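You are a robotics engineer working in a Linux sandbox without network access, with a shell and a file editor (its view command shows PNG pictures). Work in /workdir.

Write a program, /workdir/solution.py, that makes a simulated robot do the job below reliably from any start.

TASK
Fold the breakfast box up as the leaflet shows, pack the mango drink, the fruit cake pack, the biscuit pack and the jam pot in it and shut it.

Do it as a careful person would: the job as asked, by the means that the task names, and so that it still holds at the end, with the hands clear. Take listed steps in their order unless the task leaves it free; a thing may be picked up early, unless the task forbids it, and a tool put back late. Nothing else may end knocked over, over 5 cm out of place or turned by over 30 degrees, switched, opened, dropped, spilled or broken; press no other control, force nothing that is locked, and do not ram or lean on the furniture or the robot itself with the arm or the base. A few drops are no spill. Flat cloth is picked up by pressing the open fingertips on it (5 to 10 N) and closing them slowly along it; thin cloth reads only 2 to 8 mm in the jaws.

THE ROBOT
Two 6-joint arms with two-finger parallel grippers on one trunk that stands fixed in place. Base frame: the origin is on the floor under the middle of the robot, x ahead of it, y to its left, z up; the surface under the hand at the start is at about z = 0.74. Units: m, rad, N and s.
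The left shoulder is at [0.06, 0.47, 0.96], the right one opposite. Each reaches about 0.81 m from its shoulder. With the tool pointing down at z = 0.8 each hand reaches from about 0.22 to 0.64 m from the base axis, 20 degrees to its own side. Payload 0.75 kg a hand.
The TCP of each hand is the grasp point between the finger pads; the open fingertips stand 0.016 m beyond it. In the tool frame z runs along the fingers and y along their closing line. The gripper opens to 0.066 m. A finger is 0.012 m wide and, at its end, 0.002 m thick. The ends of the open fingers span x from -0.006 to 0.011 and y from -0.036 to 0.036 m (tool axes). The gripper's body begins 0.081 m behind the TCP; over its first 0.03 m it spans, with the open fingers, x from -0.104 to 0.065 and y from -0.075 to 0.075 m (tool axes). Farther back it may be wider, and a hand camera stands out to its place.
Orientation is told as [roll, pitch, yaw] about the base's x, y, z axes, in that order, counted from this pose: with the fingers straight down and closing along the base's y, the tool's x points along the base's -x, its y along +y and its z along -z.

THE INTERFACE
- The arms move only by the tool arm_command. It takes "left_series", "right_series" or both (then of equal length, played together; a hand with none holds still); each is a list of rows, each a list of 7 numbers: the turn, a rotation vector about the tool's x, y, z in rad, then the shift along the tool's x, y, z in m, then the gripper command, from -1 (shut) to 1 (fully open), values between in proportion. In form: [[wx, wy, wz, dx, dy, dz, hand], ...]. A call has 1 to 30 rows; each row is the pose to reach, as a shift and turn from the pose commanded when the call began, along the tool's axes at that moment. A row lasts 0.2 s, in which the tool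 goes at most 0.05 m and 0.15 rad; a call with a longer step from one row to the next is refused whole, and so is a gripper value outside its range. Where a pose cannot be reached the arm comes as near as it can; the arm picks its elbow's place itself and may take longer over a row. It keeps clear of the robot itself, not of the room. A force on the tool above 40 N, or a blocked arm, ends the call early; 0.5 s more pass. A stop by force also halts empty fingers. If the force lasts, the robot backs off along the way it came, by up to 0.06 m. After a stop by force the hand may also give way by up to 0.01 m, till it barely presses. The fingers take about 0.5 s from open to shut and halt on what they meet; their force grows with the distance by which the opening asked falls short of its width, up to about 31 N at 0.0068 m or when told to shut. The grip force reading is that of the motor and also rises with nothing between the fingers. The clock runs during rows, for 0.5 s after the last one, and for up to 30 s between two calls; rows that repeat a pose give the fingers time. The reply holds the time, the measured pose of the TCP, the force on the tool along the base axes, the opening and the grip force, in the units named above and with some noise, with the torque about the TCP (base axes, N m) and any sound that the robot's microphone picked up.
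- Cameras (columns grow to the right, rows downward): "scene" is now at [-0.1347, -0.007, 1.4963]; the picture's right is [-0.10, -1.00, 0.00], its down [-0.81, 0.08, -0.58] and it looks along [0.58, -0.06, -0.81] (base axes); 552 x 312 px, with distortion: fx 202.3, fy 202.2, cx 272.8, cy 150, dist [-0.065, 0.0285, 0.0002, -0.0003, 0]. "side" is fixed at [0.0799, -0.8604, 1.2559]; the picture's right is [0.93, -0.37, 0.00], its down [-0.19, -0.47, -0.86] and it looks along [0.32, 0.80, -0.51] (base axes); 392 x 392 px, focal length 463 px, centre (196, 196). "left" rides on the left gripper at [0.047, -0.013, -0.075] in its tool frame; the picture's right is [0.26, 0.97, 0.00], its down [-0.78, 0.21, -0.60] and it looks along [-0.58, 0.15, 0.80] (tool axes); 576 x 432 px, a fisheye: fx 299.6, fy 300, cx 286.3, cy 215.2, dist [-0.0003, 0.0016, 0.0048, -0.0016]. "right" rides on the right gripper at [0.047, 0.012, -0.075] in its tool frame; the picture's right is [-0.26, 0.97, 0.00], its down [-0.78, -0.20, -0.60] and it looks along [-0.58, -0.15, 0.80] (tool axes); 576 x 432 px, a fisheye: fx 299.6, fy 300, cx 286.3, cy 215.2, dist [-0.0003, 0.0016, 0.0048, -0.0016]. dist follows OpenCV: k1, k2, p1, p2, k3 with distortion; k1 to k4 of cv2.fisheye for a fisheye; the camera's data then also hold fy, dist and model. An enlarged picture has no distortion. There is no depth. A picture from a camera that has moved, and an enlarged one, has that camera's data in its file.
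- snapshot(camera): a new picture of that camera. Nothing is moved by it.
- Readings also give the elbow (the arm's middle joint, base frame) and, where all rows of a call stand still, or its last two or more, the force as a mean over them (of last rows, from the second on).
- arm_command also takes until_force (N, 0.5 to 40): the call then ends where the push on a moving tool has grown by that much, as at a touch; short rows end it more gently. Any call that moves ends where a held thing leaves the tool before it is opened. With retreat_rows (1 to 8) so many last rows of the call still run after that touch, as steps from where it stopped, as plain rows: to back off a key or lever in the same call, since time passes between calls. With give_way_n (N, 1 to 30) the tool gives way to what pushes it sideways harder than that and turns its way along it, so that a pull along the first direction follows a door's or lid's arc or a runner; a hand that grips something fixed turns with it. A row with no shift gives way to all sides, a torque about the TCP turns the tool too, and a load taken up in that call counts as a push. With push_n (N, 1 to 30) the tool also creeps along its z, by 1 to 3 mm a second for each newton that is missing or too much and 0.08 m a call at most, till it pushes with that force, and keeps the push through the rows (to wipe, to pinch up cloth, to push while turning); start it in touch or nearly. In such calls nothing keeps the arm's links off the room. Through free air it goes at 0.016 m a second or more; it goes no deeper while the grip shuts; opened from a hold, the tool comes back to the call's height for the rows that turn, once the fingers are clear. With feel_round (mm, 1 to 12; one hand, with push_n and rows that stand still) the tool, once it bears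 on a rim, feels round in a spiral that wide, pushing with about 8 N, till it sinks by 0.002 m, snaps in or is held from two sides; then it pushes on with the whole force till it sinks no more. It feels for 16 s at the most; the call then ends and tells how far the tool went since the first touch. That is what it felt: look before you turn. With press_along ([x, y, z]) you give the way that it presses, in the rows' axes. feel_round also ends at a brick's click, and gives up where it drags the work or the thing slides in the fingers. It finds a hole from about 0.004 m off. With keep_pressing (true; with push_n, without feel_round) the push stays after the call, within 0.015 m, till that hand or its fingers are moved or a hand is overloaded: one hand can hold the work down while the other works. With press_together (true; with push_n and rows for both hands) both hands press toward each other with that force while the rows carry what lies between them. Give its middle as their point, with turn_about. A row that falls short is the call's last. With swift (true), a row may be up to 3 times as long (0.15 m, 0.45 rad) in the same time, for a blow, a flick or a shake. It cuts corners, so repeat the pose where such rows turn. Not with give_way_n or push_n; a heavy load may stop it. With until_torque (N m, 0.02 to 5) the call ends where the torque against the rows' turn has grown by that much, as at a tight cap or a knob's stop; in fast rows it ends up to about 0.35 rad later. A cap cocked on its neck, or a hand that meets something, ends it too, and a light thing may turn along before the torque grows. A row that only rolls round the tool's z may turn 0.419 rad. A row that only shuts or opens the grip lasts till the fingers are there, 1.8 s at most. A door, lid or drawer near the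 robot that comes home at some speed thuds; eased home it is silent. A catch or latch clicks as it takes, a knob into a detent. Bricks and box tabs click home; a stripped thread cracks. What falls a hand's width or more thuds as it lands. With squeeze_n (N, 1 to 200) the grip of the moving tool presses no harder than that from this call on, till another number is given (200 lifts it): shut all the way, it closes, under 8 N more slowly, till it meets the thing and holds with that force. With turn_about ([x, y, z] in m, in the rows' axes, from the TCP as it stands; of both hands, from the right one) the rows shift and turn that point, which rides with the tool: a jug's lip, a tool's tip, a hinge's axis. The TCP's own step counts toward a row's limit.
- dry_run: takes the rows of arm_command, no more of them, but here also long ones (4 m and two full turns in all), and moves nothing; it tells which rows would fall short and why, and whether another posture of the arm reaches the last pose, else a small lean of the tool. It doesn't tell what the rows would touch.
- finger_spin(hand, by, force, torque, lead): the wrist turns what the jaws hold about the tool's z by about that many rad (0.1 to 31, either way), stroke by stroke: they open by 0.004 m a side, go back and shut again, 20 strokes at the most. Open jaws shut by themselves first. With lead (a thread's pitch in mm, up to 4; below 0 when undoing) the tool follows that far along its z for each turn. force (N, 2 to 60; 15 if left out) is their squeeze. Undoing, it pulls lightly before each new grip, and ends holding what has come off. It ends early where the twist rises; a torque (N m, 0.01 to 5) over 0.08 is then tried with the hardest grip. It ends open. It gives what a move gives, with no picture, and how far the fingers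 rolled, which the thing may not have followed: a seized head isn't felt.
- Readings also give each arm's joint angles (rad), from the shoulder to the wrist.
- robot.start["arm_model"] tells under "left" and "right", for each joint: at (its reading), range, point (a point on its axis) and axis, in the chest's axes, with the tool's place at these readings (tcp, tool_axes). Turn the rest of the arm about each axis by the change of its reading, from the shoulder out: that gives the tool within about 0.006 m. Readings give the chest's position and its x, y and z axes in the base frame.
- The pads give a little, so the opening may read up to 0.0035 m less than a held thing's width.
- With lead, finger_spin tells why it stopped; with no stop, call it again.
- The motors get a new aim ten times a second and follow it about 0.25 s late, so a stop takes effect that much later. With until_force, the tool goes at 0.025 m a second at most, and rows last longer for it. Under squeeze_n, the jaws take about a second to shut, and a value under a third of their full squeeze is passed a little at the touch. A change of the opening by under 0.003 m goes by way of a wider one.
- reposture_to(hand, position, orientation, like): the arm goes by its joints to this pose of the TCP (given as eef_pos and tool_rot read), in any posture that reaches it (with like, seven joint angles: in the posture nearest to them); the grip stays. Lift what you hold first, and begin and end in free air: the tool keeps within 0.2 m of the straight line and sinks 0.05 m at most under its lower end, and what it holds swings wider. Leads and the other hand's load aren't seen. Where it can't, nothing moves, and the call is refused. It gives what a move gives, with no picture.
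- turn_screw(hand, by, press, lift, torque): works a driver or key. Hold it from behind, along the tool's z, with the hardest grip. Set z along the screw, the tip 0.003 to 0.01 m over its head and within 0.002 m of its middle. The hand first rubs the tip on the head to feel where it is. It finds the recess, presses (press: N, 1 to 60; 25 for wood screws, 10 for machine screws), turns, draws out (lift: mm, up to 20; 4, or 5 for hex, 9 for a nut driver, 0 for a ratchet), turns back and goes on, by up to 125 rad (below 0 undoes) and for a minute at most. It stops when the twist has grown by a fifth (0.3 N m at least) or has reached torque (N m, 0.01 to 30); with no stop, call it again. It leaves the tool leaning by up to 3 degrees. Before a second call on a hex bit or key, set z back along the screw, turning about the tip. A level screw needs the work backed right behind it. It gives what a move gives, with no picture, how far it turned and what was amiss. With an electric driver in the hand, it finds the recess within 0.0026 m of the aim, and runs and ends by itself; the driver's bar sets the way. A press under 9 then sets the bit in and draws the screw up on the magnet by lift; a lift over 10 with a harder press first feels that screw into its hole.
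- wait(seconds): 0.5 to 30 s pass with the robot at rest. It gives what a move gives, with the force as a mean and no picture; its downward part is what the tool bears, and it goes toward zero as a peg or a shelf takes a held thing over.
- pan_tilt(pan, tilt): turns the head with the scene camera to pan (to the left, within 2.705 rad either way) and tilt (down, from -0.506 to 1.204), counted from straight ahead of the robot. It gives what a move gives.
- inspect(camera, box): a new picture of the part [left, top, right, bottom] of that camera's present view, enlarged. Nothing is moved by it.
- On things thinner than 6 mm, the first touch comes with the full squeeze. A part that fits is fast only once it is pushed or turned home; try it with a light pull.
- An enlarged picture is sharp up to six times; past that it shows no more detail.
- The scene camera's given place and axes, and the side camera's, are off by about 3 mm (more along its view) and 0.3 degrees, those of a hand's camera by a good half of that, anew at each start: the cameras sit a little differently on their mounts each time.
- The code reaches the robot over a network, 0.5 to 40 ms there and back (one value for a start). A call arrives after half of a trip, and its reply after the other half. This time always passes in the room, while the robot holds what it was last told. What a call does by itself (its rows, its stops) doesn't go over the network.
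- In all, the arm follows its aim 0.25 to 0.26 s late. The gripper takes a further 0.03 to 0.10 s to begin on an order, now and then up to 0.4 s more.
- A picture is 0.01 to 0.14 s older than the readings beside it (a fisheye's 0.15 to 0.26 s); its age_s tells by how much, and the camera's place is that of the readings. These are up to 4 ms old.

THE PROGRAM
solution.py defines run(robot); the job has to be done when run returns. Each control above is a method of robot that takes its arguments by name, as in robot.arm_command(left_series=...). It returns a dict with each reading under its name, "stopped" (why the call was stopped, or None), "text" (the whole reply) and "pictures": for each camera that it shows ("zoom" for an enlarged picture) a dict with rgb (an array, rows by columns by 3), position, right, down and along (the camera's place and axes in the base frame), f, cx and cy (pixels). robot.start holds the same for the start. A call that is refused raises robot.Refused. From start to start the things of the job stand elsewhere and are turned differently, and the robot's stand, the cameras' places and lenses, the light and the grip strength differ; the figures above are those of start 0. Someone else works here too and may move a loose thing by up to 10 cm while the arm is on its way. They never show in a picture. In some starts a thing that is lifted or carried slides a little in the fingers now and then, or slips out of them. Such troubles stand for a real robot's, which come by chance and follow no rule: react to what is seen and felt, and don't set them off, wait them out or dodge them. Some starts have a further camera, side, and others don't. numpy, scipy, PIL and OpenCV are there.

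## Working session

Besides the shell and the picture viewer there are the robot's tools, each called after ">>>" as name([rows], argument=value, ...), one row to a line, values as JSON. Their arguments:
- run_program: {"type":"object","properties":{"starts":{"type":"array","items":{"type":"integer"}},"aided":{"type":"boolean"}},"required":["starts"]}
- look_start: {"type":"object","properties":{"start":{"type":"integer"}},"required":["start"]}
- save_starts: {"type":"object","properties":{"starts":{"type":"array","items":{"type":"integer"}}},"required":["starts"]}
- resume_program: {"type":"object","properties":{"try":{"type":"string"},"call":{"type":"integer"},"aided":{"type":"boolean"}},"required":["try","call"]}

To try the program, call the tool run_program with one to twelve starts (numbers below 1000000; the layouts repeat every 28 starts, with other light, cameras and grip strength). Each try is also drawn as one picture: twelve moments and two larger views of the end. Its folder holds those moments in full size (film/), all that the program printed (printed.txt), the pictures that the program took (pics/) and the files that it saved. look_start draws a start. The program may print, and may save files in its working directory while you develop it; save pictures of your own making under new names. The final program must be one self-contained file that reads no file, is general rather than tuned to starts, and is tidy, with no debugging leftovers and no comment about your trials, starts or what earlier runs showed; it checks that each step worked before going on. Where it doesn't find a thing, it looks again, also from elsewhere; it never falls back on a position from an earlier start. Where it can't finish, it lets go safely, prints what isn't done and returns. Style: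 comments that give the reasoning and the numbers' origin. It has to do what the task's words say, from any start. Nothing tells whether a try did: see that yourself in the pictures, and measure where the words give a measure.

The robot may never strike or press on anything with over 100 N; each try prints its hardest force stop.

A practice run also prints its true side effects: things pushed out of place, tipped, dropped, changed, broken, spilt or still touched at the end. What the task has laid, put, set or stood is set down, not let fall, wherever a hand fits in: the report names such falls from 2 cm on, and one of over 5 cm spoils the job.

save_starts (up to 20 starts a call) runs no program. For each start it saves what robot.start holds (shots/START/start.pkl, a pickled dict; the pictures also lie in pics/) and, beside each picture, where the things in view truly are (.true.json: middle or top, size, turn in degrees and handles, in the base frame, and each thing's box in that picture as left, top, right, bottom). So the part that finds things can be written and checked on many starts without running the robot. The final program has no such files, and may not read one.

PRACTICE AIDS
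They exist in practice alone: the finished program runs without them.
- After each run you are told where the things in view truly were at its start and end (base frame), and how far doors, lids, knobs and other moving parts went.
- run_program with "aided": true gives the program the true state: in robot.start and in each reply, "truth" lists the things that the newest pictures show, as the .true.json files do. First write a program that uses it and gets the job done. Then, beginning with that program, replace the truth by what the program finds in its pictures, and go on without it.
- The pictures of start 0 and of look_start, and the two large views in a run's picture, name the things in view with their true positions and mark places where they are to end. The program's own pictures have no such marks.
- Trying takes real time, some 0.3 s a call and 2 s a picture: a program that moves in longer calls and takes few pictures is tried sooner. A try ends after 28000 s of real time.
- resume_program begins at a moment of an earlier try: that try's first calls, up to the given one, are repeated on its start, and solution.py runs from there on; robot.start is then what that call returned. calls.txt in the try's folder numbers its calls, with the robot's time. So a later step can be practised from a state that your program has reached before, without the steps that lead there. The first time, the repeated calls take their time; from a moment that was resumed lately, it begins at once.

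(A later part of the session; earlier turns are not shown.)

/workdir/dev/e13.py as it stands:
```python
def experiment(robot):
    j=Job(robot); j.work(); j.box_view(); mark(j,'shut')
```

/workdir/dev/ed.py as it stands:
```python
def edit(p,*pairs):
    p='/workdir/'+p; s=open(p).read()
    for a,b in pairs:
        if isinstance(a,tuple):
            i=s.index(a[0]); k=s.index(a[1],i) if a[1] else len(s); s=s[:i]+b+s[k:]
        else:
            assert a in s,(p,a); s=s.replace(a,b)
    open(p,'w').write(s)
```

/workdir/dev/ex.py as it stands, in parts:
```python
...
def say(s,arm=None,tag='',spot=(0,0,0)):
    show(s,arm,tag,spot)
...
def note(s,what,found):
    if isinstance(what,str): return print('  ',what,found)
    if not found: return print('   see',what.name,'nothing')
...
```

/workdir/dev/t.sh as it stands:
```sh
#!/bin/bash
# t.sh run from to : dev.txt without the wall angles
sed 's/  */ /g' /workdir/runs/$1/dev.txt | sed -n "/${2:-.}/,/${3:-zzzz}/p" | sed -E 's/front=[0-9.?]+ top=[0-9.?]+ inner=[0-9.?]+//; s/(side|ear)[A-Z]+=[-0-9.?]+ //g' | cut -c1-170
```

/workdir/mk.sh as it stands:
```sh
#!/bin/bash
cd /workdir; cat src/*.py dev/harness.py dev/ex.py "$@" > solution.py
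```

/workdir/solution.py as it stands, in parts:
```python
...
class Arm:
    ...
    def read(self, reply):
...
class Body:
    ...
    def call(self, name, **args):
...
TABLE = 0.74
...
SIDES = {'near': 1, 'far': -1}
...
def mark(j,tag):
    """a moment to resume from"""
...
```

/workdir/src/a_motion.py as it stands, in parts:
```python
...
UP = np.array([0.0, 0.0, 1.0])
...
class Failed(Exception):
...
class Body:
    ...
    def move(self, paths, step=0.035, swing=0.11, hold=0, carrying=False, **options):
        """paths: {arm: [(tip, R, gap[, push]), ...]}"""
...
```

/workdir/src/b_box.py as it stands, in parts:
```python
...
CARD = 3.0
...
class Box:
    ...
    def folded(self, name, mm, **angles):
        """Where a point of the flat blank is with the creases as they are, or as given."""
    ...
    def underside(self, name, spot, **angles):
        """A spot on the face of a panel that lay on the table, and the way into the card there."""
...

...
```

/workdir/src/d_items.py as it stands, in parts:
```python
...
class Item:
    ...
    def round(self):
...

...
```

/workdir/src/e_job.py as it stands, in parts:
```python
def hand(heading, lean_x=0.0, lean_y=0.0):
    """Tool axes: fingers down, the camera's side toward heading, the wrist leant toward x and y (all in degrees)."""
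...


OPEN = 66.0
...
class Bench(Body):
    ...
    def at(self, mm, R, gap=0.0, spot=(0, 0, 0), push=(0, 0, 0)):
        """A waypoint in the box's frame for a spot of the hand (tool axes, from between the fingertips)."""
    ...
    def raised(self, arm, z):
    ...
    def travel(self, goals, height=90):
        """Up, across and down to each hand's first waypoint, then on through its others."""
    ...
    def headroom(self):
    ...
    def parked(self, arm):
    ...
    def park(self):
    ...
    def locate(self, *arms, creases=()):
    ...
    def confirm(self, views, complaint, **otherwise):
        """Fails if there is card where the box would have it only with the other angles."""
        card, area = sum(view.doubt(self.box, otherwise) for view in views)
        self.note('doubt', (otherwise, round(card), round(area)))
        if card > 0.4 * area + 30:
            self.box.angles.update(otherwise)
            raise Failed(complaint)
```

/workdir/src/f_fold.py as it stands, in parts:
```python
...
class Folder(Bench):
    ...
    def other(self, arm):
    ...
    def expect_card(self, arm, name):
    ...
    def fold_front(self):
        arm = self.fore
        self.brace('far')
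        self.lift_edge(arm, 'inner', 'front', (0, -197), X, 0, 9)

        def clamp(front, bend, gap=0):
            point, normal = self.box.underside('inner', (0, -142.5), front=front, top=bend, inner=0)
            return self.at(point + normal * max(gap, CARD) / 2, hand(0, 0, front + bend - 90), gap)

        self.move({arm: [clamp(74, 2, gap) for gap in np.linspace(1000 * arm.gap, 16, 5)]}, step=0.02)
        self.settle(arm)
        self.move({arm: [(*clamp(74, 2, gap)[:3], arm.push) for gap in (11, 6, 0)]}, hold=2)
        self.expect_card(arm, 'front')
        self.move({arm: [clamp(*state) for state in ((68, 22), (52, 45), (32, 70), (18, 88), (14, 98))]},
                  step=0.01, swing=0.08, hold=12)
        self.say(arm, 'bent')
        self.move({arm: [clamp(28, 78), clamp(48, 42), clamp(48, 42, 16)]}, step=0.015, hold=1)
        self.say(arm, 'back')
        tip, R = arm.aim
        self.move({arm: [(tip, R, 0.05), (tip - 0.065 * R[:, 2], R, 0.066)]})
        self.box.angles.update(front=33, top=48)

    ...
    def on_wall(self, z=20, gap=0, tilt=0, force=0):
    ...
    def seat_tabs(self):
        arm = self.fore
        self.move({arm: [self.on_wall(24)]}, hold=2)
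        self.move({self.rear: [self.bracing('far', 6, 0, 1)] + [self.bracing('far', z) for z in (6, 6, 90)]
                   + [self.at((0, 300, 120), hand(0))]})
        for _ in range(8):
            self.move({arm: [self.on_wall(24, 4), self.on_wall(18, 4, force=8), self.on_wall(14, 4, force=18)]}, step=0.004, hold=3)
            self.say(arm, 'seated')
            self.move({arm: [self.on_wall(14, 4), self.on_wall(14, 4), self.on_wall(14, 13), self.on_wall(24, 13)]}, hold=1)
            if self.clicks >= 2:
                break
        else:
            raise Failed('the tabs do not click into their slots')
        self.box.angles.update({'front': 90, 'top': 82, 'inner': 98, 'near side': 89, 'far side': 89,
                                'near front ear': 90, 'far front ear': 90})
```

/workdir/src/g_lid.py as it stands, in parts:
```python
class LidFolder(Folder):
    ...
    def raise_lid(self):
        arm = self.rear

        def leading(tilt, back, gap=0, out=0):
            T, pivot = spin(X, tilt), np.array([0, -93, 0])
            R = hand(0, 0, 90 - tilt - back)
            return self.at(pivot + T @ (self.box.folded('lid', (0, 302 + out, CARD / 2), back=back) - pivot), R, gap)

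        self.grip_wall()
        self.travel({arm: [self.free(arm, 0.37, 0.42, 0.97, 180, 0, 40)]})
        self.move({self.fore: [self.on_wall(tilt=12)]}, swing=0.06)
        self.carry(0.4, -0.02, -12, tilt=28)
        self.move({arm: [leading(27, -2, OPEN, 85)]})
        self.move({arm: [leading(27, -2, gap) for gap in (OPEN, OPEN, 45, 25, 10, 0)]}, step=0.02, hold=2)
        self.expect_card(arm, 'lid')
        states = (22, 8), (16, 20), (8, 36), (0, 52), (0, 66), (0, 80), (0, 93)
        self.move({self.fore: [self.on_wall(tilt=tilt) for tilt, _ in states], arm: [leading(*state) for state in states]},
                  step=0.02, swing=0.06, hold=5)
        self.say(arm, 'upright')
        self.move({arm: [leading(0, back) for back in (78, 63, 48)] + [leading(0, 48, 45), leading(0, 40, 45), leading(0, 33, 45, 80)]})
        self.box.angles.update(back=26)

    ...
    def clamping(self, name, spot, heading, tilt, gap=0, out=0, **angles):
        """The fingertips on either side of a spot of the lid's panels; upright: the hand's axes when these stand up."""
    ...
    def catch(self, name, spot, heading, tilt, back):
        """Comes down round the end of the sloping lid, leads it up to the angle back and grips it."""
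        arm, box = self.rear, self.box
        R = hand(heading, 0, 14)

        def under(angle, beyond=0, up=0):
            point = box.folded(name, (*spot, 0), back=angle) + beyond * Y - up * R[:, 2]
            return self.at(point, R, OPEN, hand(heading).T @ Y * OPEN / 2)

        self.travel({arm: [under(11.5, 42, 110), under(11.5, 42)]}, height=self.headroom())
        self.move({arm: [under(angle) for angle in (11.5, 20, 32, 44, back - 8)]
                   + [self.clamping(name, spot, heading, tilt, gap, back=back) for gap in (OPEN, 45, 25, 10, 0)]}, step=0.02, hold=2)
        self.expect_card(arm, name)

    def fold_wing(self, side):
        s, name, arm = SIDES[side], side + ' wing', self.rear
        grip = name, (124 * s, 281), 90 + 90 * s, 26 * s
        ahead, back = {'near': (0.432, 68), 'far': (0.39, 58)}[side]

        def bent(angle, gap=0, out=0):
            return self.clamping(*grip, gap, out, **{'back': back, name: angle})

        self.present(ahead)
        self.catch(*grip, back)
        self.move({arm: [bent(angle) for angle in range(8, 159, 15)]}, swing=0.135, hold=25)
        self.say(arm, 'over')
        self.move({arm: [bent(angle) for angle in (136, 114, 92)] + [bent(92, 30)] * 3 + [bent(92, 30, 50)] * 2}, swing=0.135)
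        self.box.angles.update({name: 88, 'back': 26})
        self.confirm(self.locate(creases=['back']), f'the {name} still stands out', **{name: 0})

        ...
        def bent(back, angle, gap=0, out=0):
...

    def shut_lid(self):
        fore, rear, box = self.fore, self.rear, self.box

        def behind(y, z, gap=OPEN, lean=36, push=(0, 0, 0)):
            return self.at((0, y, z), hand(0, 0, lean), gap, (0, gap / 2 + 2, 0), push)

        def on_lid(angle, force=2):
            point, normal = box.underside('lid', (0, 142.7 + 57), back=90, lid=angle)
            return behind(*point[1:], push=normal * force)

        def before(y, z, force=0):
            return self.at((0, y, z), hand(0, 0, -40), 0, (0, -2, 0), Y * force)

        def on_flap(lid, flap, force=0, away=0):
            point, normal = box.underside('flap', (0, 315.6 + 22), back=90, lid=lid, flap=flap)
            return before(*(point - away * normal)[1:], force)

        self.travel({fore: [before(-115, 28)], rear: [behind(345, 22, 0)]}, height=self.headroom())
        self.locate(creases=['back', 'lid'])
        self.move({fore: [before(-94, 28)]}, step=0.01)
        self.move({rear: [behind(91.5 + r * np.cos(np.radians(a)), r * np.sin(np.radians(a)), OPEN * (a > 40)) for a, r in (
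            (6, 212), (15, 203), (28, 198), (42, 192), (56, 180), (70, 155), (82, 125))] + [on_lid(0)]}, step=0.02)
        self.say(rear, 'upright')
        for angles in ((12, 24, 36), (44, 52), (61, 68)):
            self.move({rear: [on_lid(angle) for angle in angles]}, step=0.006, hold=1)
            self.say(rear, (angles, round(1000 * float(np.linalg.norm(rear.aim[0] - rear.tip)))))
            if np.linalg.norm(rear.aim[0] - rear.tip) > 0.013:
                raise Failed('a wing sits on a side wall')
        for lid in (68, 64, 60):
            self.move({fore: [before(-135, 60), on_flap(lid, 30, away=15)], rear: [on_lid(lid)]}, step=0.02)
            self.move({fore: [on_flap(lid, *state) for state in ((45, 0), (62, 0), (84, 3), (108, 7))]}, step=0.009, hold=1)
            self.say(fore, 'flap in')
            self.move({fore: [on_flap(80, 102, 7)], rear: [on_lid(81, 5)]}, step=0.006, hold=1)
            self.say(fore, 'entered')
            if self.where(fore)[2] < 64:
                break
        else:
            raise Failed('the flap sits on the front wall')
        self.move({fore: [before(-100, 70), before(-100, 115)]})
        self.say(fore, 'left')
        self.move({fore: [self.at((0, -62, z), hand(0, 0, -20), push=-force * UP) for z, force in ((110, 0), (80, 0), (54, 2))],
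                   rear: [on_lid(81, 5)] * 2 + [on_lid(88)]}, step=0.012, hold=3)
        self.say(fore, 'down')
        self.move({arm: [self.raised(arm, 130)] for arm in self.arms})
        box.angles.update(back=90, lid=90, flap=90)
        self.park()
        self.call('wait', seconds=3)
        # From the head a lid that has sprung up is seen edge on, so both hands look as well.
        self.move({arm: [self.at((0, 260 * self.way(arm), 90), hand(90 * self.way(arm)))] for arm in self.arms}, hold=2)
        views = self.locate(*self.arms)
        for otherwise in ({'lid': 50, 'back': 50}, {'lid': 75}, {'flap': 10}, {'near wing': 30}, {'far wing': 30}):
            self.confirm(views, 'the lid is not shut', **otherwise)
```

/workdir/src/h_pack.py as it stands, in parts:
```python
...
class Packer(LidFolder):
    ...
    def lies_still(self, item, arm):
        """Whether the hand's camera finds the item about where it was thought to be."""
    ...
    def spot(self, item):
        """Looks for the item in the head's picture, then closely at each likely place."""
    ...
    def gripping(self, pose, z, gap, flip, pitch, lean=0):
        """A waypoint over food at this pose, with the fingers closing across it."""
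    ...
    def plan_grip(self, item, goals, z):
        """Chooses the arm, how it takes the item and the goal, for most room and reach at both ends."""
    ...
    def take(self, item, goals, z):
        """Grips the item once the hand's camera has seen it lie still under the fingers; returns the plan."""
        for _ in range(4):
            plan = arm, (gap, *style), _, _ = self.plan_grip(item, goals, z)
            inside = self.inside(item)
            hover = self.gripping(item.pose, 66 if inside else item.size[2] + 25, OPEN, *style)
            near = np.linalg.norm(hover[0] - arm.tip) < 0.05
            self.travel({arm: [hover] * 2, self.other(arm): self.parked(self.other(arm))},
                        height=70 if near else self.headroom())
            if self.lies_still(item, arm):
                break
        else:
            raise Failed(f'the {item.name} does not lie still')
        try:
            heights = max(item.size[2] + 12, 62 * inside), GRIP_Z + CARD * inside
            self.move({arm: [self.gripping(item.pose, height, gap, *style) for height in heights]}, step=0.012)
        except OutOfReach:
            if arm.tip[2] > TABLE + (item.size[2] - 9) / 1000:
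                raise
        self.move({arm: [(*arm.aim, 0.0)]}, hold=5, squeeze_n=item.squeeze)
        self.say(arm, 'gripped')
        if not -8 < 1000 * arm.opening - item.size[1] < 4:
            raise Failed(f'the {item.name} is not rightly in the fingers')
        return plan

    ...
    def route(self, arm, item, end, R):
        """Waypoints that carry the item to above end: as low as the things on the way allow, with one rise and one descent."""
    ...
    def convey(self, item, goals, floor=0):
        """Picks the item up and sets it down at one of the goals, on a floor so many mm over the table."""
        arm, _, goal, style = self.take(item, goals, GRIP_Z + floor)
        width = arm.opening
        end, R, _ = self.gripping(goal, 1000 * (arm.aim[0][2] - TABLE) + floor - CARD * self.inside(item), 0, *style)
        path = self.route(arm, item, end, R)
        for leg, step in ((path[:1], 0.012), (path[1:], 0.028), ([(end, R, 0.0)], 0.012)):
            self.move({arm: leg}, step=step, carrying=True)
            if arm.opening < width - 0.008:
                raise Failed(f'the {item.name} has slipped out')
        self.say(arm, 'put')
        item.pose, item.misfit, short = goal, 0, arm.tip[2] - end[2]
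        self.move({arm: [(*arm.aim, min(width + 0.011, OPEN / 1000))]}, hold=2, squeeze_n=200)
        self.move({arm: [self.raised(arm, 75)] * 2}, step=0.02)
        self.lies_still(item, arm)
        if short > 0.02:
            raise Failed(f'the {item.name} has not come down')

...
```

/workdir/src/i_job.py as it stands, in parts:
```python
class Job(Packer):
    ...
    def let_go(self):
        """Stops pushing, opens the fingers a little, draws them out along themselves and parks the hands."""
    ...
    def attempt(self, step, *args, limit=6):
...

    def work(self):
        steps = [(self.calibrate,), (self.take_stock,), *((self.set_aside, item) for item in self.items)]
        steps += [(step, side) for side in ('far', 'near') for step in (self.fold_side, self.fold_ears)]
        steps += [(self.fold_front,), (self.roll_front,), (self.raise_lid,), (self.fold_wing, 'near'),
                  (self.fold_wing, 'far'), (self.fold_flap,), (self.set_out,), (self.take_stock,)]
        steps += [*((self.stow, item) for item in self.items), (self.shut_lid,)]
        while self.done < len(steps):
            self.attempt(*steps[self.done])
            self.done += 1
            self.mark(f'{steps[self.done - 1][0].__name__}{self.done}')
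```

```bash
cd /workdir && python3 - <<'E'
import sys; sys.path.insert(0,'dev')
from ed import edit
edit('src/f_fold.py',
("        for _ in range(8):\n            self.move({arm: [self.on_wall(24, 4), self.on_wall(18, 4, force=8), self.on_wall(14, 4, force=18)]}",
 "        for force in (18, 19, 20, 22, 23, 23, 23, 23):\n            self.move({arm: [self.on_wall(24, 4), self.on_wall(18, 4, force=8), self.on_wall(14, 4, force=force)]}"),
("angles.update(front=33, top=48)","angles.update(front=37, top=48)"))
edit('src/e_job.py',("card > 0.4 * area + 30","card > 0.2 * area + 30"))
edit('src/g_lid.py',
("(0, 302 + out, CARD / 2), back=back)","(0, 299 + out + back / 10, CARD / 2), back=back)"),
("(0, 66), (0, 80), (0, 93)","(0, 66), (0, 80), (0, 94)"),
(("        def under(angle, beyond=0, up=0):","        self.expect_card(arm, name)"),
'''        def under(angle, beyond=0, up=0):
            point = box.folded(name, (spot[0], spot[1] + beyond, 0), back=angle) - up * R[:, 2]
            return self.at(point, R, OPEN, hand(heading).T @ Y * OPEN / 2)

        self.travel({arm: [under(9.5, 42, 110), under(9.5, 42)]}, height=self.headroom())
        self.move({arm: [under(11.5)] + [under(angle, -7) for angle in (20, 32, 44, back - 8)]
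                   + [self.clamping(name, spot, heading, tilt, gap, -gap / 9, back=back) for gap in (OPEN, 45, 25, 10, 0)]},
                  step=0.02, hold=2)
'''),
("        self.say(arm, 'over')\n        self.move({arm: [bent(angle) for angle in (136","        self.expect_card(arm, name)\n        self.move({arm: [bent(angle) for angle in (136"),
(("    def shut_lid(self):","        self.move({arm: [self.raised(arm, 130)]"),
'''    def shut_lid(self):
        fore, rear, box = self.fore, self.rear, self.box

        def behind(angle, radius, lean, force=0):
            point, normal = box.underside('back', (0, 91.5 + radius), back=angle)
            return self.at(point, hand(0, 0, lean), 0, (0, 2, 0), normal * force)

        def on_lid(angle, force=2, backing=0, radius=57, gap=OPEN):
            point, normal = box.underside('lid', (0, 142.7 + radius), back=90, lid=angle)
            lean = min(60, np.degrees(np.arccos((93.5 - point[1]) / (gap + 2))))
            return self.at(point, hand(0, 0, lean), gap, (0, gap / 2 + 2, 0), normal * force - Y * backing)

        def before(y, z, force=0):
            return self.at((0, y, z), hand(0, 0, -40), 0, (0, -2, 0), Y * force)

        def on_flap(lid, flap, force=0, away=0):
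            point, normal = box.underside('flap', (0, 315.6 + 27), back=90, lid=lid, flap=flap)
            return before(*(point - away * normal)[1:], force)

        def slope(lid, flap):
            box.angles.update(back=90, lid=lid, flap=flap)
            self.locate(creases=['lid'])
            self.note('slope', round(float(box.angles['lid']), 1))
            return box.angles['lid']

        self.park()
        self.travel({fore: [before(-115, 28)], rear: [behind(5, 255, 36)]})
        self.locate(creases=['back', 'lid'])
        self.move({fore: [before(-94, 28)]}, step=0.01)
        self.move({rear: [behind(*state) for state in ((6, 212, 36), (15, 203, 40), (30, 195, 48), (46, 170, 56), (56, 120, 60),
                                                       (60, 70, 60), (66, 46, 60, 1), (78, 42, 60, 3), (90, 41, 60, 4))]},
                  step=0.02, hold=8)
        self.say(rear, 'upright')
        self.move({rear: [on_lid(0, 2, 0, 5, 20), on_lid(18, 2, 0, 30, 40), on_lid(28), on_lid(38)]}, step=0.006)
        self.say(rear, 'astride')
        for angles in ((45, 52), (60, 66)):
            self.move({rear: [on_lid(angle) for angle in angles]}, step=0.004, hold=1)
            self.say(rear, (angles, round(1000 * float(np.linalg.norm(rear.aim[0] - rear.tip)))))
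            if np.linalg.norm(rear.aim[0] - rear.tip) > 0.013:
                raise Failed('a wing sits on a side wall')
        for lid in (66, 62, 58):
            self.move({fore: [before(-150, 60)], rear: [on_lid(lid)]}, step=0.02, hold=1)
            seen = slope(lid, 58)
            self.move({fore: [on_flap(seen, 30, away=15)]}, step=0.02)
            states = (45, 0), (62, 0), (84, 3), (108, 6)
            self.move({fore: [on_flap(seen, *state) for state in states], rear: [on_lid(lid, 1, 0.6 * force) for _, force in states]},
                      step=0.009, hold=1)
            self.say(fore, 'flap in')
            self.move({fore: [on_flap(79, 103, 6)], rear: [on_lid(81, 5, 3)]}, step=0.006, hold=1)
            self.say(fore, 'entered')
            if slope(79, 100) > 77.5:
                break
        else:
            raise Failed('the flap sits on the front wall')
        self.move({fore: [before(-100, 70), before(-100, 115)], rear: [on_lid(81, 5)]})
        self.say(fore, 'left')
        self.move({fore: [self.at((0, -62, z), hand(0, 0, -20), push=-force * UP) for z, force in ((110, 0), (80, 0), (54, 2))],
                   rear: [on_lid(81, 5)] * 2 + [on_lid(88)]}, step=0.012, hold=3)
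        self.say(fore, 'down')
'''))
edit('src/h_pack.py',
(("        for _ in range(4):\n            plan = arm","        else:\n            raise Failed(f'the {item.name} does not lie still')"),
'''        looks = []
        for _ in range(8):
            if not any(looks[-1:]):
                plan = arm, (gap, *style), _, _ = self.plan_grip(item, goals, z)
            inside = self.inside(item)
            hover = self.gripping(item.pose, 66 if inside else item.size[2] + 25, OPEN, *style)
            near = np.linalg.norm(hover[0] - arm.tip) < 0.03
            if near:
                self.move({arm: [hover]}, hold=1)
            else:
                self.travel({arm: [hover] * 2, self.other(arm): self.parked(self.other(arm))}, height=self.headroom())
            looks.append(self.lies_still(item, arm))
            if looks[-2:] == [True, True]:
                break
'''),
("for height in heights]}, step=0.012)","for height in heights]}, step=0.012, until_force=22)"))
E
./mk.sh dev/e13.py; for s in 1 6; do CL=6 python3 dev/fake.py $s | tail -8; tail -1 /tmp/fake_start$s/dev.txt | cut -c1-200; done; cat dev/fake.py
```

```text
1 | sim time | 539.2 | lines | 386
    send:224<roll_front:971<attempt:1423 hands -5 rrail/lcam
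    send:224<roll_front:973<attempt:1423 hands -2 rrail/lcam
MARK shut 332 539.2  err[ -58.2 -108.  -152.6]
6 | sim time | 540.8 | lines | 377
    send:224<roll_front:971<attempt:1423 hands -5 rrail/lcam
    send:224<roll_front:973<attempt:1423 hands -2 rrail/lcam
MARK shut 323 540.8  err[-10.9 102.3  11.4]
"""fake.py start [run call]: runs solution.py against a robot that simply goes where it is told (reach / step checks only)."""
import sys,os,pickle,json,glob,numpy as np
sys.path[:0]=['/workdir','/workdir/dev']
import solution as S
from scipy.spatial.transform import Rotation as Rot
n=int(sys.argv[1])
from clear import check,report
class Fake:
    class Refused(Exception): pass
    def __init__(s):
        st=pickle.load(open(f'/workdir/shots/{n%28}/start.pkl','rb')); s.pics=st['pictures']
        T={}
        for f in glob.glob(f'/workdir/shots/{n%28}/pics/*.true.json'):
            t=json.load(open(f))
            for x in (t if isinstance(t,list) else t['things']): T[x['name']]=x
        st['truth']=list(T.values()); s.cmd={a:S.Arm(a,st).cmd for a in('left','right')}
        if len(sys.argv)>3:
            _,log=pickle.load(open(f'/workdir/runs/{sys.argv[2]}/log.pkl','rb')); e=log[int(sys.argv[3])-1]; st=dict(e[2]); s.cmd={a:x['cmd'] for a,x in zip(('left','right'),e[3])}
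        s.start=st; s.r=dict(st); s.r['pictures']={}; s.n=0
    def fake(s,j):
        s.cmd={a.name:a.cmd for a in j.arms}; s.r=dict(j.reply)
    def put(s,a,p,R):
        s.cmd[a]=(p,R); s.r[a+'_eef_pos']=list(p); s.r[a+'_tool_rot']=list(Rot.from_matrix(R@S.DOWN).as_euler('xyz'))
    def arm_command(s,**k):
        P={a:[(*s.cmd[a],s.r[a+'_finger_gap'])] for a in s.cmd}
        for a in('left','right'):
            rows=k.get(a+'_series')
            if rows is None: continue
            assert len(rows)<=30; last=np.zeros(7); p,R=s.cmd[a]
            for r in map(np.array,rows):
                if np.linalg.norm(r[3:6]-last[3:6])>.05 or np.linalg.norm(S.rotvec(S.rotmat(last[:3]).T@S.rotmat(r[:3])))>.15: raise s.Refused(f'step {last} {r}')
                last=r
            P[a]=[(p+R@r[3:6],R@S.rotmat(r[:3]),(r[6]+1)*.033) for r in map(np.array,rows)]
            s.put(a,p+R@r[3:6],R@S.rotmat(r[:3])); s.sq=k.get('squeeze_n',getattr(s,'sq',200)); s.r[a+'_finger_gap']=max((r[6]+1)*.033,{14:.044,5:.044,4.5:.049,200:0}[s.sq]); T=len(rows)*.2+.5
        check(P)
        s.r['time_s']=round(s.r['time_s']+T,1); s.r['heard']='click'; return dict(s.r)
    def reposture_to(s,hand,position,orientation,like=None):
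        s.put(hand,np.array(position),Rot.from_euler('xyz',orientation).as_matrix()@S.DOWN); return dict(s.r)
    def snapshot(s,camera): return dict(pictures={camera:s.pics[camera]})
    def inspect(s,camera,box): return dict(pictures={'zoom':s.pics[camera]})
    def wait(s,**k): return dict(s.r)
    pan_tilt=wait
sb=S.search_box
def search(box,*a):
    L=sys._getframe(1).f_locals
    if 'stroke' in L: box.pose[:]+=.8*L['stroke']; return .9
    return sb(box,*a) if sys._getframe(1).f_code.co_name=='find_blank' else .9
S.search_box=search
S.STIFF=S.STIFF*1e9; S.Arm.lead=lambda s,q:0*q
S.fit=lambda *a:(999,.1)
def spot(j,item):
    if item.pose is None: t=S.LG.T.get(item.name,dict(centre=[.6,.29],yaw=0)); item.pose=np.array([*t['centre'][:2],np.radians(t['yaw'])])
    return True
S.View.bare=lambda *a:0; S.View.doubt=lambda *a:np.zeros(2); S.Folder.expect_card=lambda *a:None; S.Packer.spot=spot; S.Packer.recognise=lambda *a:True
f=Fake(); d=f'/tmp/fake_start{n}'; os.makedirs(d,exist_ok=True); os.chdir(d); S.run(f)
t=open('dev.txt').read().splitlines()
bad=[l for l in t if 'cannot' in l or 'Error' in l or 'Refused' in l or l.startswith('  File')]
print(n,'sim time',f.r['time_s'],'lines',len(t),*[b[-200:] for b in bad],sep=' | ')
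report(float(os.environ.get('CL',12)))
```

```bash
cd /workdir && for r in 055_start6 055_start14; do echo == $r; dev/t.sh $r | grep -B3 -A7 "Trying.*\(left the tool\|slipped\)" | grep -v located | sed -E 's/back=.*//' | head -24; done; grep -l "Trying.*\(left the tool\|slipped\)" runs/05*/dev.txt
```

```text
== 055_start6
 see fruit 3.9 [512. 320. 231.] err [ 7. -5.] -1 tilt 0
gripped 35 41.2 l [ -6.6 460. 3.6] F [-3. -1. 6.] 49.7 err[ 2.6 -4.4 -0.6]
 !! 36 row 3 (left hand): the held thing left the tool 
Trying again: stopped in row 3 (left hand): the held thing left the tool.
 see jam p 1.5 [ 389. -411. 248.] err [-0. -2.] -15 tilt 0
 see biscu 3.1 [ 302. -431. 76.] err [ 2. -1.] 1 tilt 0
 see mango 2.7 [373. 450. 313.] err [ 5. -8.] 0 tilt 0
 see fruit 2.4 [505. 321. 51.] err [ 5. -8.] 0 tilt 0
 plan (13.9, 'left', (66.0, 180, 0, 0), (180, 0))
 see fruit 2.9 [507. 322. 51.] err [ 7. -7.] 0 tilt 0
gripped 53 65.2 l [ 0.5 458.6 5.5] F [1. 0. 6.] 49.7 err[ 4.9 -2.8 -0.6]
--
 see biscu 3.1 [ 301. -431. 255.] err [ 1. -1.] 0 tilt 0
gripped 287 504.4 r [ 110.6 -403.9 6.4] F [-1. -0. 4.] 46.5  
 !! 289 row 11 (right hand): the held thing left the tool 
Trying again: stopped in row 11 (right hand): the held thing left the tool.
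 see biscu 2.7 [ 307. -395. 234.] err [ 2. -1.] 0 tilt 0
 plan (2.1, 'right', (66.0, 180, 0, 10), (180, 0))
 see biscu 3.0 [ 304. -395. 234.] err [-1. -1.] 0 tilt 0
gripped 305 531.0 r [ 106. -369.1 6.3] F [-0. -0. 2.] 46.9  
put 309 542.0 r [ 40.8 -42.4 10.6] F [1. 0. 5.] 46.2  
 see biscu 3.4 [359. -75. 2.] err [ 3. -5.] 0 tilt 0
== 055_start14
 see fruit 2.6 [559. 410. 237.] err [-1. 0.] 0 tilt 0
gripped 312 556.7 l [-161.8 -390.7 3.6] F [0. 0. 4.] 49.8  
 !! 314 row 15 (left hand): the held thing left the tool 
Trying again: stopped in row 15 (left hand): the held thing left the tool.
 see fruit 2.4 [540. 376. 13.] err [ 0. -1.] 0 tilt 0
 plan (6.7, 'left', (66.0, 180, 0, 0), (180, 0))
 see fruit 2.7 [539. 377. 193.] err [-1. -0.] 0 tilt 0
gripped 329 580.8 l [-140.7 -355.8 2.8] F [2. 0. 4.] 49.6  
put 333 591.9 l [ 42.2 -23.5 7.8] F [-2. 2. 2.] 49.6  
 see fruit 4.2 [349. 37. 269.] err [ 2. -3.] -1 tilt 0
runs/055_start14/dev.txt
runs/055_start6/dev.txt
```

```bash
cd /workdir && cat > src/j_run.py <<'E'


def run(robot):
    job = Job(robot)
    try:
        job.work()
    except Failed as failure:
        job.give_up(failure)
    else:
        print('The box is folded, packed and shut.')
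E
python3 - <<'E'
import sys; sys.path.insert(0,'dev')
from ed import edit
edit('src/i_job.py',
(("    def work(self):",None),
'''    def steps(self):
        """The job in the leaflet's order: what each step achieves, its method and its arguments."""
        steps = [('finding the blank', self.calibrate), ('finding the food', self.take_stock)]
        steps += [('making room', self.set_aside, item) for item in self.items]
        for side in ('far', 'near'):
            steps += [('folding the sides', self.fold_side, side), ('folding the ears', self.fold_ears, side)]
        steps += [('folding the front', self.fold_front), ('locking the front', self.roll_front),
                  ('raising the lid', self.raise_lid), *(('folding the wings', self.fold_wing, side) for side in SIDES),
                  ('folding the flap', self.fold_flap), ('packing', self.set_out), ('packing', self.take_stock)]
        steps += [(f'packing the {item.name}', self.stow, item) for item in self.items]
        return steps + [('shutting the lid', self.shut_lid)]

    def work(self):
        for _, step, *args in self.steps()[self.done:]:
            self.attempt(step, *args)
            self.done += 1
            self.mark(f'{step.__name__}{self.done}')

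    def give_up(self, failure):
        left = dict.fromkeys(step[0] for step in self.steps()[self.done:])
        print(f'Giving up: {failure}. Not done: {", ".join(left)}.')
        try:
            self.let_go()
        except Failed as stop:
            print(f'The hands are not parked: {stop}.')
'''))
edit('src/h_pack.py',
(("        width = arm.opening\n","        self.say(arm, 'put')"),
'''        width, origin = arm.opening, arm.aim
        end, R, _ = self.gripping(goal, 1000 * (origin[0][2] - TABLE) + floor - CARD * self.inside(item), 0, *style)

        def bring(*pose):
            path = self.route(arm, item, *pose)
            for leg, step in ((path[:1], 0.012), (path[1:], 0.028), ([(*pose, 0.0)], 0.012)):
                self.move({arm: leg}, step=step, carrying=True)
                if arm.opening < width - 0.008:
                    raise Failed(f'the {item.name} has slipped out')

        try:
            bring(end, R)
        except Failed:
            # What is still in the fingers is put back, not dropped.
            self.call('wait', seconds=1.5)
            if arm.opening > 0.02:
                bring(*origin)
            raise
'''))
E
cat > dev/mkfinal.py <<'E'
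"""builds the self-contained solution.py: src/*.py without the development lines"""
import glob,re
text=''.join(open(f).read() for f in sorted(glob.glob('/workdir/src/*.py')))
text=''.join(l for l in text.splitlines(True) if not re.match(r'\s*self\.(say|note|mark|peek)\(',l))
compile(text,'solution.py','exec')
open('/workdir/solution.py','w').write(text); print(text.count('\n'),'lines')
E
./mk.sh dev/e13.py; for s in 17 18 19 20 23 24 25 26; do CL=2 python3 dev/fake.py $s | grep -v roll_front | tail -3 & done; wait
```

```text
18 | sim time | 525.1 | lines | 374
    send:224<bring:1340<convey:1345 leaflet -5 lrail
23 | sim time | 544.0 | lines | 386
26 | sim time | 541.7 | lines | 385
25 | sim time | 559.1 | lines | 398
20 | sim time | 534.2 | lines | 384
24 | sim time | 552.4 | lines | 390
17 | sim time | 555.1 | lines | 389
19 | sim time | 568.6 | lines | 401
```

>>> run_program(starts=[1,7,14,16,6,17,18,19,20,23,24,25], aided=true)

```text
start 1: the program ran to its end; ended at 668 s after 385 calls; force stops 1, the hardest at 41 N; side effects: none; picture: runs/058_start1/film.png
truly, at the start (base frame, m): breakfast box middle [0.453, 0.088, 0.741], turned 153.0 degrees; mango drink middle [0.408, 0.4, 0.756], turned 78.0 degrees; breakfast box inside top [0.452, 0.086, 0.743], turned 153.0 degrees; fruit cake pack middle [0.591, 0.446, 0.756], turned -105.0 degrees; biscuit pack middle [0.472, -0.266, 0.753], turned -144.0 degrees; jam pot middle [0.45, -0.42, 0.757], turned -70.0 degrees; breakfast box right front ear middle [0.399, 0.248, 0.741], turned to -0.0 degrees (shut 90.0, open 0.0); breakfast box lid middle [0.348, -0.116, 0.741], turned to -0.0 degrees (shut 90.0, open 0.0); breakfast box right lid wing middle [0.247, -0.067,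 0.741], turned to 0.0 degrees (shut 90.0, open 0.0); breakfast box back wall middle [0.399, -0.016, 0.741], turned to -0.0 degrees (shut 90.0, open 0.0); breakfast box lid flap middle [0.298, -0.211, 0.741], turned to 0.0 degrees (shut 90.0, open 0.0); breakfast box right side middle [0.345, 0.144, 0.741], turned to 0.0 degrees (shut 90.0, open 0.0); breakfast box left lid wing middle [0.446, -0.17, 0.741], turned to 0.0 degrees (shut 90.0, open 0.0); breakfast box right back ear middle [0.291, 0.04, 0.741], turned to 0.0 degrees (shut 90.0, open 0.0); breakfast box front wall middle [0.507, 0.192, 0.741], turned to -0.0 degrees (shut 90.0, open 0.0); breakfast box wall top middle [0.52, 0.218, 0.741], turned to -0.0 degrees (shut 90.0, open 0.0)
truly, at the end (base frame, m): breakfast box middle [0.4, 0.027, 0.741], turned -177.0 degrees; mango drink middle [0.438, 0.05, 0.759], turned 93.0 degrees; breakfast box inside top [0.4, 0.026, 0.743], turned -177.0 degrees; fruit cake pack middle [0.359, 0.048, 0.759], turned -88.0 degrees; biscuit pack middle [0.356, -0.027, 0.756], turned 2.0 degrees; jam pot middle [0.442, -0.031, 0.76], turned -76.0 degrees; breakfast box lid flap middle [0.415, -0.296, 0.774], turned to 58.9 degrees (shut 90.0, open 0.0); breakfast box right lid wing middle [0.319, -0.207, 0.777], turned to 90.1 degrees (shut 90.0, open 0.0); breakfast box lid middle [0.411, -0.199, 0.757], turned to -21.2 degrees (shut 90.0, open 0.0); breakfast box left lid wing middle [0.503, -0.198, 0.777], turned to 88.0 degrees (shut 90.0, open 0.0); breakfast box wall top middle [0.396, 0.116, 0.793], turned to 78.4 degrees (shut 90.0, open 0.0); breakfast box front wall middle [0.395, 0.119, 0.767], turned to 89.6 degrees (shut 90.0, open 0.0); breakfast box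 right front ear middle [0.328, 0.112, 0.768], turned to 89.7 degrees (shut 90.0, open 0.0); breakfast box inner wall middle [0.396, 0.112, 0.769], turned to 100.7 degrees (shut 90.0, open 0.0); breakfast box left front ear middle [0.463, 0.119, 0.768], turned to 89.6 degrees (shut 90.0, open 0.0); breakfast box back wall middle [0.405, -0.088, 0.75], turned to 20.1 degrees (shut 90.0, open 0.0)
truly, parts that move: breakfast box right front ear turns from 90 (shut) to 0 (open) degrees: -0 at the start, -1.9 to 151.8 on the way, 89.7 at the end; breakfast box lid turns from 90 (shut) to 0 (open) degrees: -0 at the start, -25.6 to 14 on the way, -21.2 at the end; breakfast box right lid wing turns from 90 (shut) to 0 (open) degrees: 0 at the start, 0 to 154.1 on the way, 90.1 at the end; breakfast box back wall turns from 90 (shut) to 0 (open) degrees: -0 at the start, -2.2 to 72.1 on the way, 20.1 at the end; breakfast box lid flap turns from 90 (shut) to 0 (open) degrees: 0 at the start, -24.4 to 108.7 on the way, 58.9 at the end; breakfast box right side turns from 90 (shut) to 0 (open) degrees: 0 at the start, 0 to 135.4 on the way, 88.6 at the end; breakfast box left lid wing turns from 90 (shut) to 0 (open) degrees: 0 at the start, -0.6 to 150.4 on the way, 88 at the end; breakfast box right back ear turns from 90 (shut) to 0 (open) degrees: 0 at the start, -1.9 to 155.9 on the way, 81.5 at the end

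start 7: the program ran to its end; ended at 704 s after 399 calls; force stops 6, the hardest at 43 N; side effects: hk box front is still touched; hk box flap is still touched; picture: runs/058_start7/film.png
truly, at the start (base frame, m): breakfast box middle [0.462, 0.07, 0.741], turned -175.0 degrees; mango drink middle [0.319, 0.318, 0.756], turned 78.0 degrees; breakfast box inside top [0.462, 0.068, 0.743], turned -175.0 degrees; fruit cake pack middle [0.329, 0.442, 0.756], turned -48.0 degrees; biscuit pack middle [0.327, -0.371, 0.753], turned -134.0 degrees; jam pot middle [0.445, -0.479, 0.757], turned 174.0 degrees; breakfast box inner wall middle [0.446, 0.244, 0.741], turned to -0.0 degrees (shut 90.0, open 0.0); breakfast box wall top middle [0.448, 0.215, 0.741], turned to -0.0 degrees (shut 90.0, open 0.0); breakfast box front wall middle [0.451, 0.187, 0.741], turned to -0.0 degrees (shut 90.0, open 0.0); breakfast box right lid wing middle [0.373, -0.172, 0.741], turned to 0.0 degrees (shut 90.0, open 0.0); breakfast box right back ear middle [0.352, -0.058, 0.741], turned to 0.0 degrees (shut 90.0, open 0.0); breakfast box right front ear middle [0.329, 0.175, 0.741], turned to -0.0 degrees (shut 90.0, open 0.0); breakfast box left front ear middle [0.572, 0.198, 0.741], turned to -0.0 degrees (shut 90.0, open 0.0); breakfast box lid middle [0.484, -0.158, 0.741], turned to 0.0 degrees (shut 90.0, open 0.0); breakfast box back wall middle [0.473, -0.047, 0.741], turned to -0.0 degrees (shut 90.0, open 0.0); breakfast box right side middle [0.341, 0.058, 0.741], turned to 0.0 degrees (shut 90.0, open 0.0)
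truly, at the end (base frame, m): breakfast box middle [0.466, 0.103, 0.741], turned -169.0 degrees; mango drink middle [0.498, 0.129, 0.759], turned 102.0 degrees; breakfast box inside top [0.466, 0.101, 0.743], turned -169.0 degrees; fruit cake pack middle [0.421, 0.115, 0.759], turned -79.0 degrees; biscuit pack middle [0.429, 0.05, 0.756], turned 9.0 degrees; jam pot middle [0.518, 0.066, 0.76], turned 56.0 degrees; breakfast box front wall middle [0.448, 0.193, 0.767], turned to 89.7 degrees (shut 90.0, open 0.0); breakfast box inner wall middle [0.45, 0.186, 0.769], turned to 99.2 degrees (shut 90.0, open 0.0); breakfast box wall top middle [0.449, 0.19, 0.793], turned to 79.9 degrees (shut 90.0, open 0.0); breakfast box lid middle [0.497, -0.057, 0.841], turned to -55.0 degrees (shut 90.0, open 0.0); breakfast box left front ear middle [0.515, 0.203, 0.767], turned to 89.6 degrees (shut 90.0, open 0.0); breakfast box right front ear middle [0.382, 0.177, 0.768], turned to 89.9 degrees (shut 90.0, open 0.0); breakfast box lid flap middle [0.508, -0.117, 0.909], turned to 84.0 degrees (shut 90.0, open 0.0); breakfast box left lid wing middle [0.586, -0.032, 0.86], turned to 88.3 degrees (shut 90.0, open 0.0); breakfast box right lid wing middle [0.405, -0.067, 0.86], turned to 89.9 degrees (shut 90.0, open 0.0); breakfast box back wall middle [0.483, 0.013, 0.767], turned to 89.5 degrees (shut 90.0, open 0.0)
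truly, parts that move: breakfast box inner wall turns from 90 (shut) to 0 (open) degrees: -0 at the start, -0 to 110.9 on the way, 99.2 at the end; breakfast box wall top turns from 90 (shut) to 0 (open) degrees: -0 at the start, -0.6 to 97 on the way, 79.9 at the end; breakfast box front wall turns from 90 (shut) to 0 (open) degrees: -0 at the start, -0.1 to 90.5 on the way, 89.7 at the end; breakfast box right lid wing turns from 90 (shut) to 0 (open) degrees: 0 at the start, 0 to 153.8 on the way, 89.9 at the end; breakfast box right back ear turns from 90 (shut) to 0 (open) degrees: 0 at the start, -2.4 to 159.2 on the way, 80.5 at the end; breakfast box right front ear turns from 90 (shut) to 0 (open) degrees: -0 at the start, -2.4 to 154.1 on the way, 89.9 at the end; breakfast box left front ear turns from 90 (shut) to 0 (open) degrees: -0 at the start, -0.6 to 146 on the way, 89.6 at the end; breakfast box lid turns from 90 (shut) to 0 (open) degrees: 0 at the start, -55.3 to 12.8 on the way, -55 at the end

start 14: the program ran to its end; ended at 693 s after 394 calls; force stops 6, the hardest at 44 N; side effects: hk box front is still touched; hk box flap is still touched; picture: runs/058_start14/film.png
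truly, at the start (base frame, m): breakfast box middle [0.47, 0.091, 0.742], turned -169.0 degrees; mango drink middle [0.443, 0.334, 0.756], turned -21.0 degrees; breakfast box inside top [0.47, 0.09, 0.743], turned -169.0 degrees; fruit cake pack middle [0.56, 0.41, 0.756], turned -123.0 degrees; biscuit pack middle [0.436, -0.335, 0.753], turned 14.0 degrees; jam pot middle [0.585, -0.381, 0.757], turned -67.0 degrees; breakfast box right front ear middle [0.328, 0.184, 0.741], turned to 0.0 degrees (shut 90.0, open 0.0); breakfast box right side middle [0.35, 0.069, 0.742], turned to -0.0 degrees (shut 90.0, open 0.0); breakfast box front wall middle [0.448, 0.206, 0.741], turned to 0.0 degrees (shut 90.0, open 0.0); breakfast box wall top middle [0.443, 0.235, 0.741], turned to 0.0 degrees (shut 90.0, open 0.0); breakfast box inner wall middle [0.437, 0.263, 0.741], turned to 0.0 degrees (shut 90.0, open 0.0); breakfast box right back ear middle [0.371, -0.046, 0.742], turned to 0.0 degrees (shut 90.0, open 0.0); breakfast box right lid wing middle [0.403, -0.158, 0.741], turned to 0.0 degrees (shut 90.0, open 0.0); breakfast box back wall middle [0.491, -0.024, 0.742], turned to -0.0 degrees (shut 90.0, open 0.0); breakfast box left front ear middle [0.568, 0.229, 0.741], turned to 0.0 degrees (shut 90.0, open 0.0); breakfast box left side middle [0.59, 0.114, 0.742], turned to 0.0 degrees (shut 90.0, open 0.0)
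truly, at the end (base frame, m): breakfast box middle [0.46, 0.109, 0.741], turned -167.0 degrees; mango drink middle [0.491, 0.142, 0.759], turned 104.0 degrees; breakfast box inside top [0.46, 0.107, 0.743], turned -167.0 degrees; fruit cake pack middle [0.411, 0.123, 0.759], turned 103.0 degrees; biscuit pack middle [0.431, 0.058, 0.756], turned 10.0 degrees; jam pot middle [0.505, 0.073, 0.76], turned -27.0 degrees; breakfast box front wall middle [0.439, 0.198, 0.767], turned to 89.9 degrees (shut 90.0, open 0.0); breakfast box inner wall middle [0.441, 0.191, 0.769], turned to 100.9 degrees (shut 90.0, open 0.0); breakfast box wall top middle [0.44, 0.195, 0.793], turned to 78.2 degrees (shut 90.0, open 0.0); breakfast box lid middle [0.497, -0.049, 0.843], turned to -54.2 degrees (shut 90.0, open 0.0); breakfast box left front ear middle [0.506, 0.21, 0.768], turned to 90.1 degrees (shut 90.0, open 0.0); breakfast box right front ear middle [0.374, 0.179, 0.768], turned to 90.1 degrees (shut 90.0, open 0.0); breakfast box lid flap middle [0.51, -0.108, 0.912], turned to 82.6 degrees (shut 90.0, open 0.0); breakfast box left lid wing middle [0.585, -0.02, 0.861], turned to 89.5 degrees (shut 90.0, open 0.0); breakfast box right lid wing middle [0.405, -0.061, 0.861], turned to 89.9 degrees (shut 90.0, open 0.0); breakfast box back wall middle [0.481, 0.02, 0.767], turned to 89.8 degrees (shut 90.0, open 0.0)
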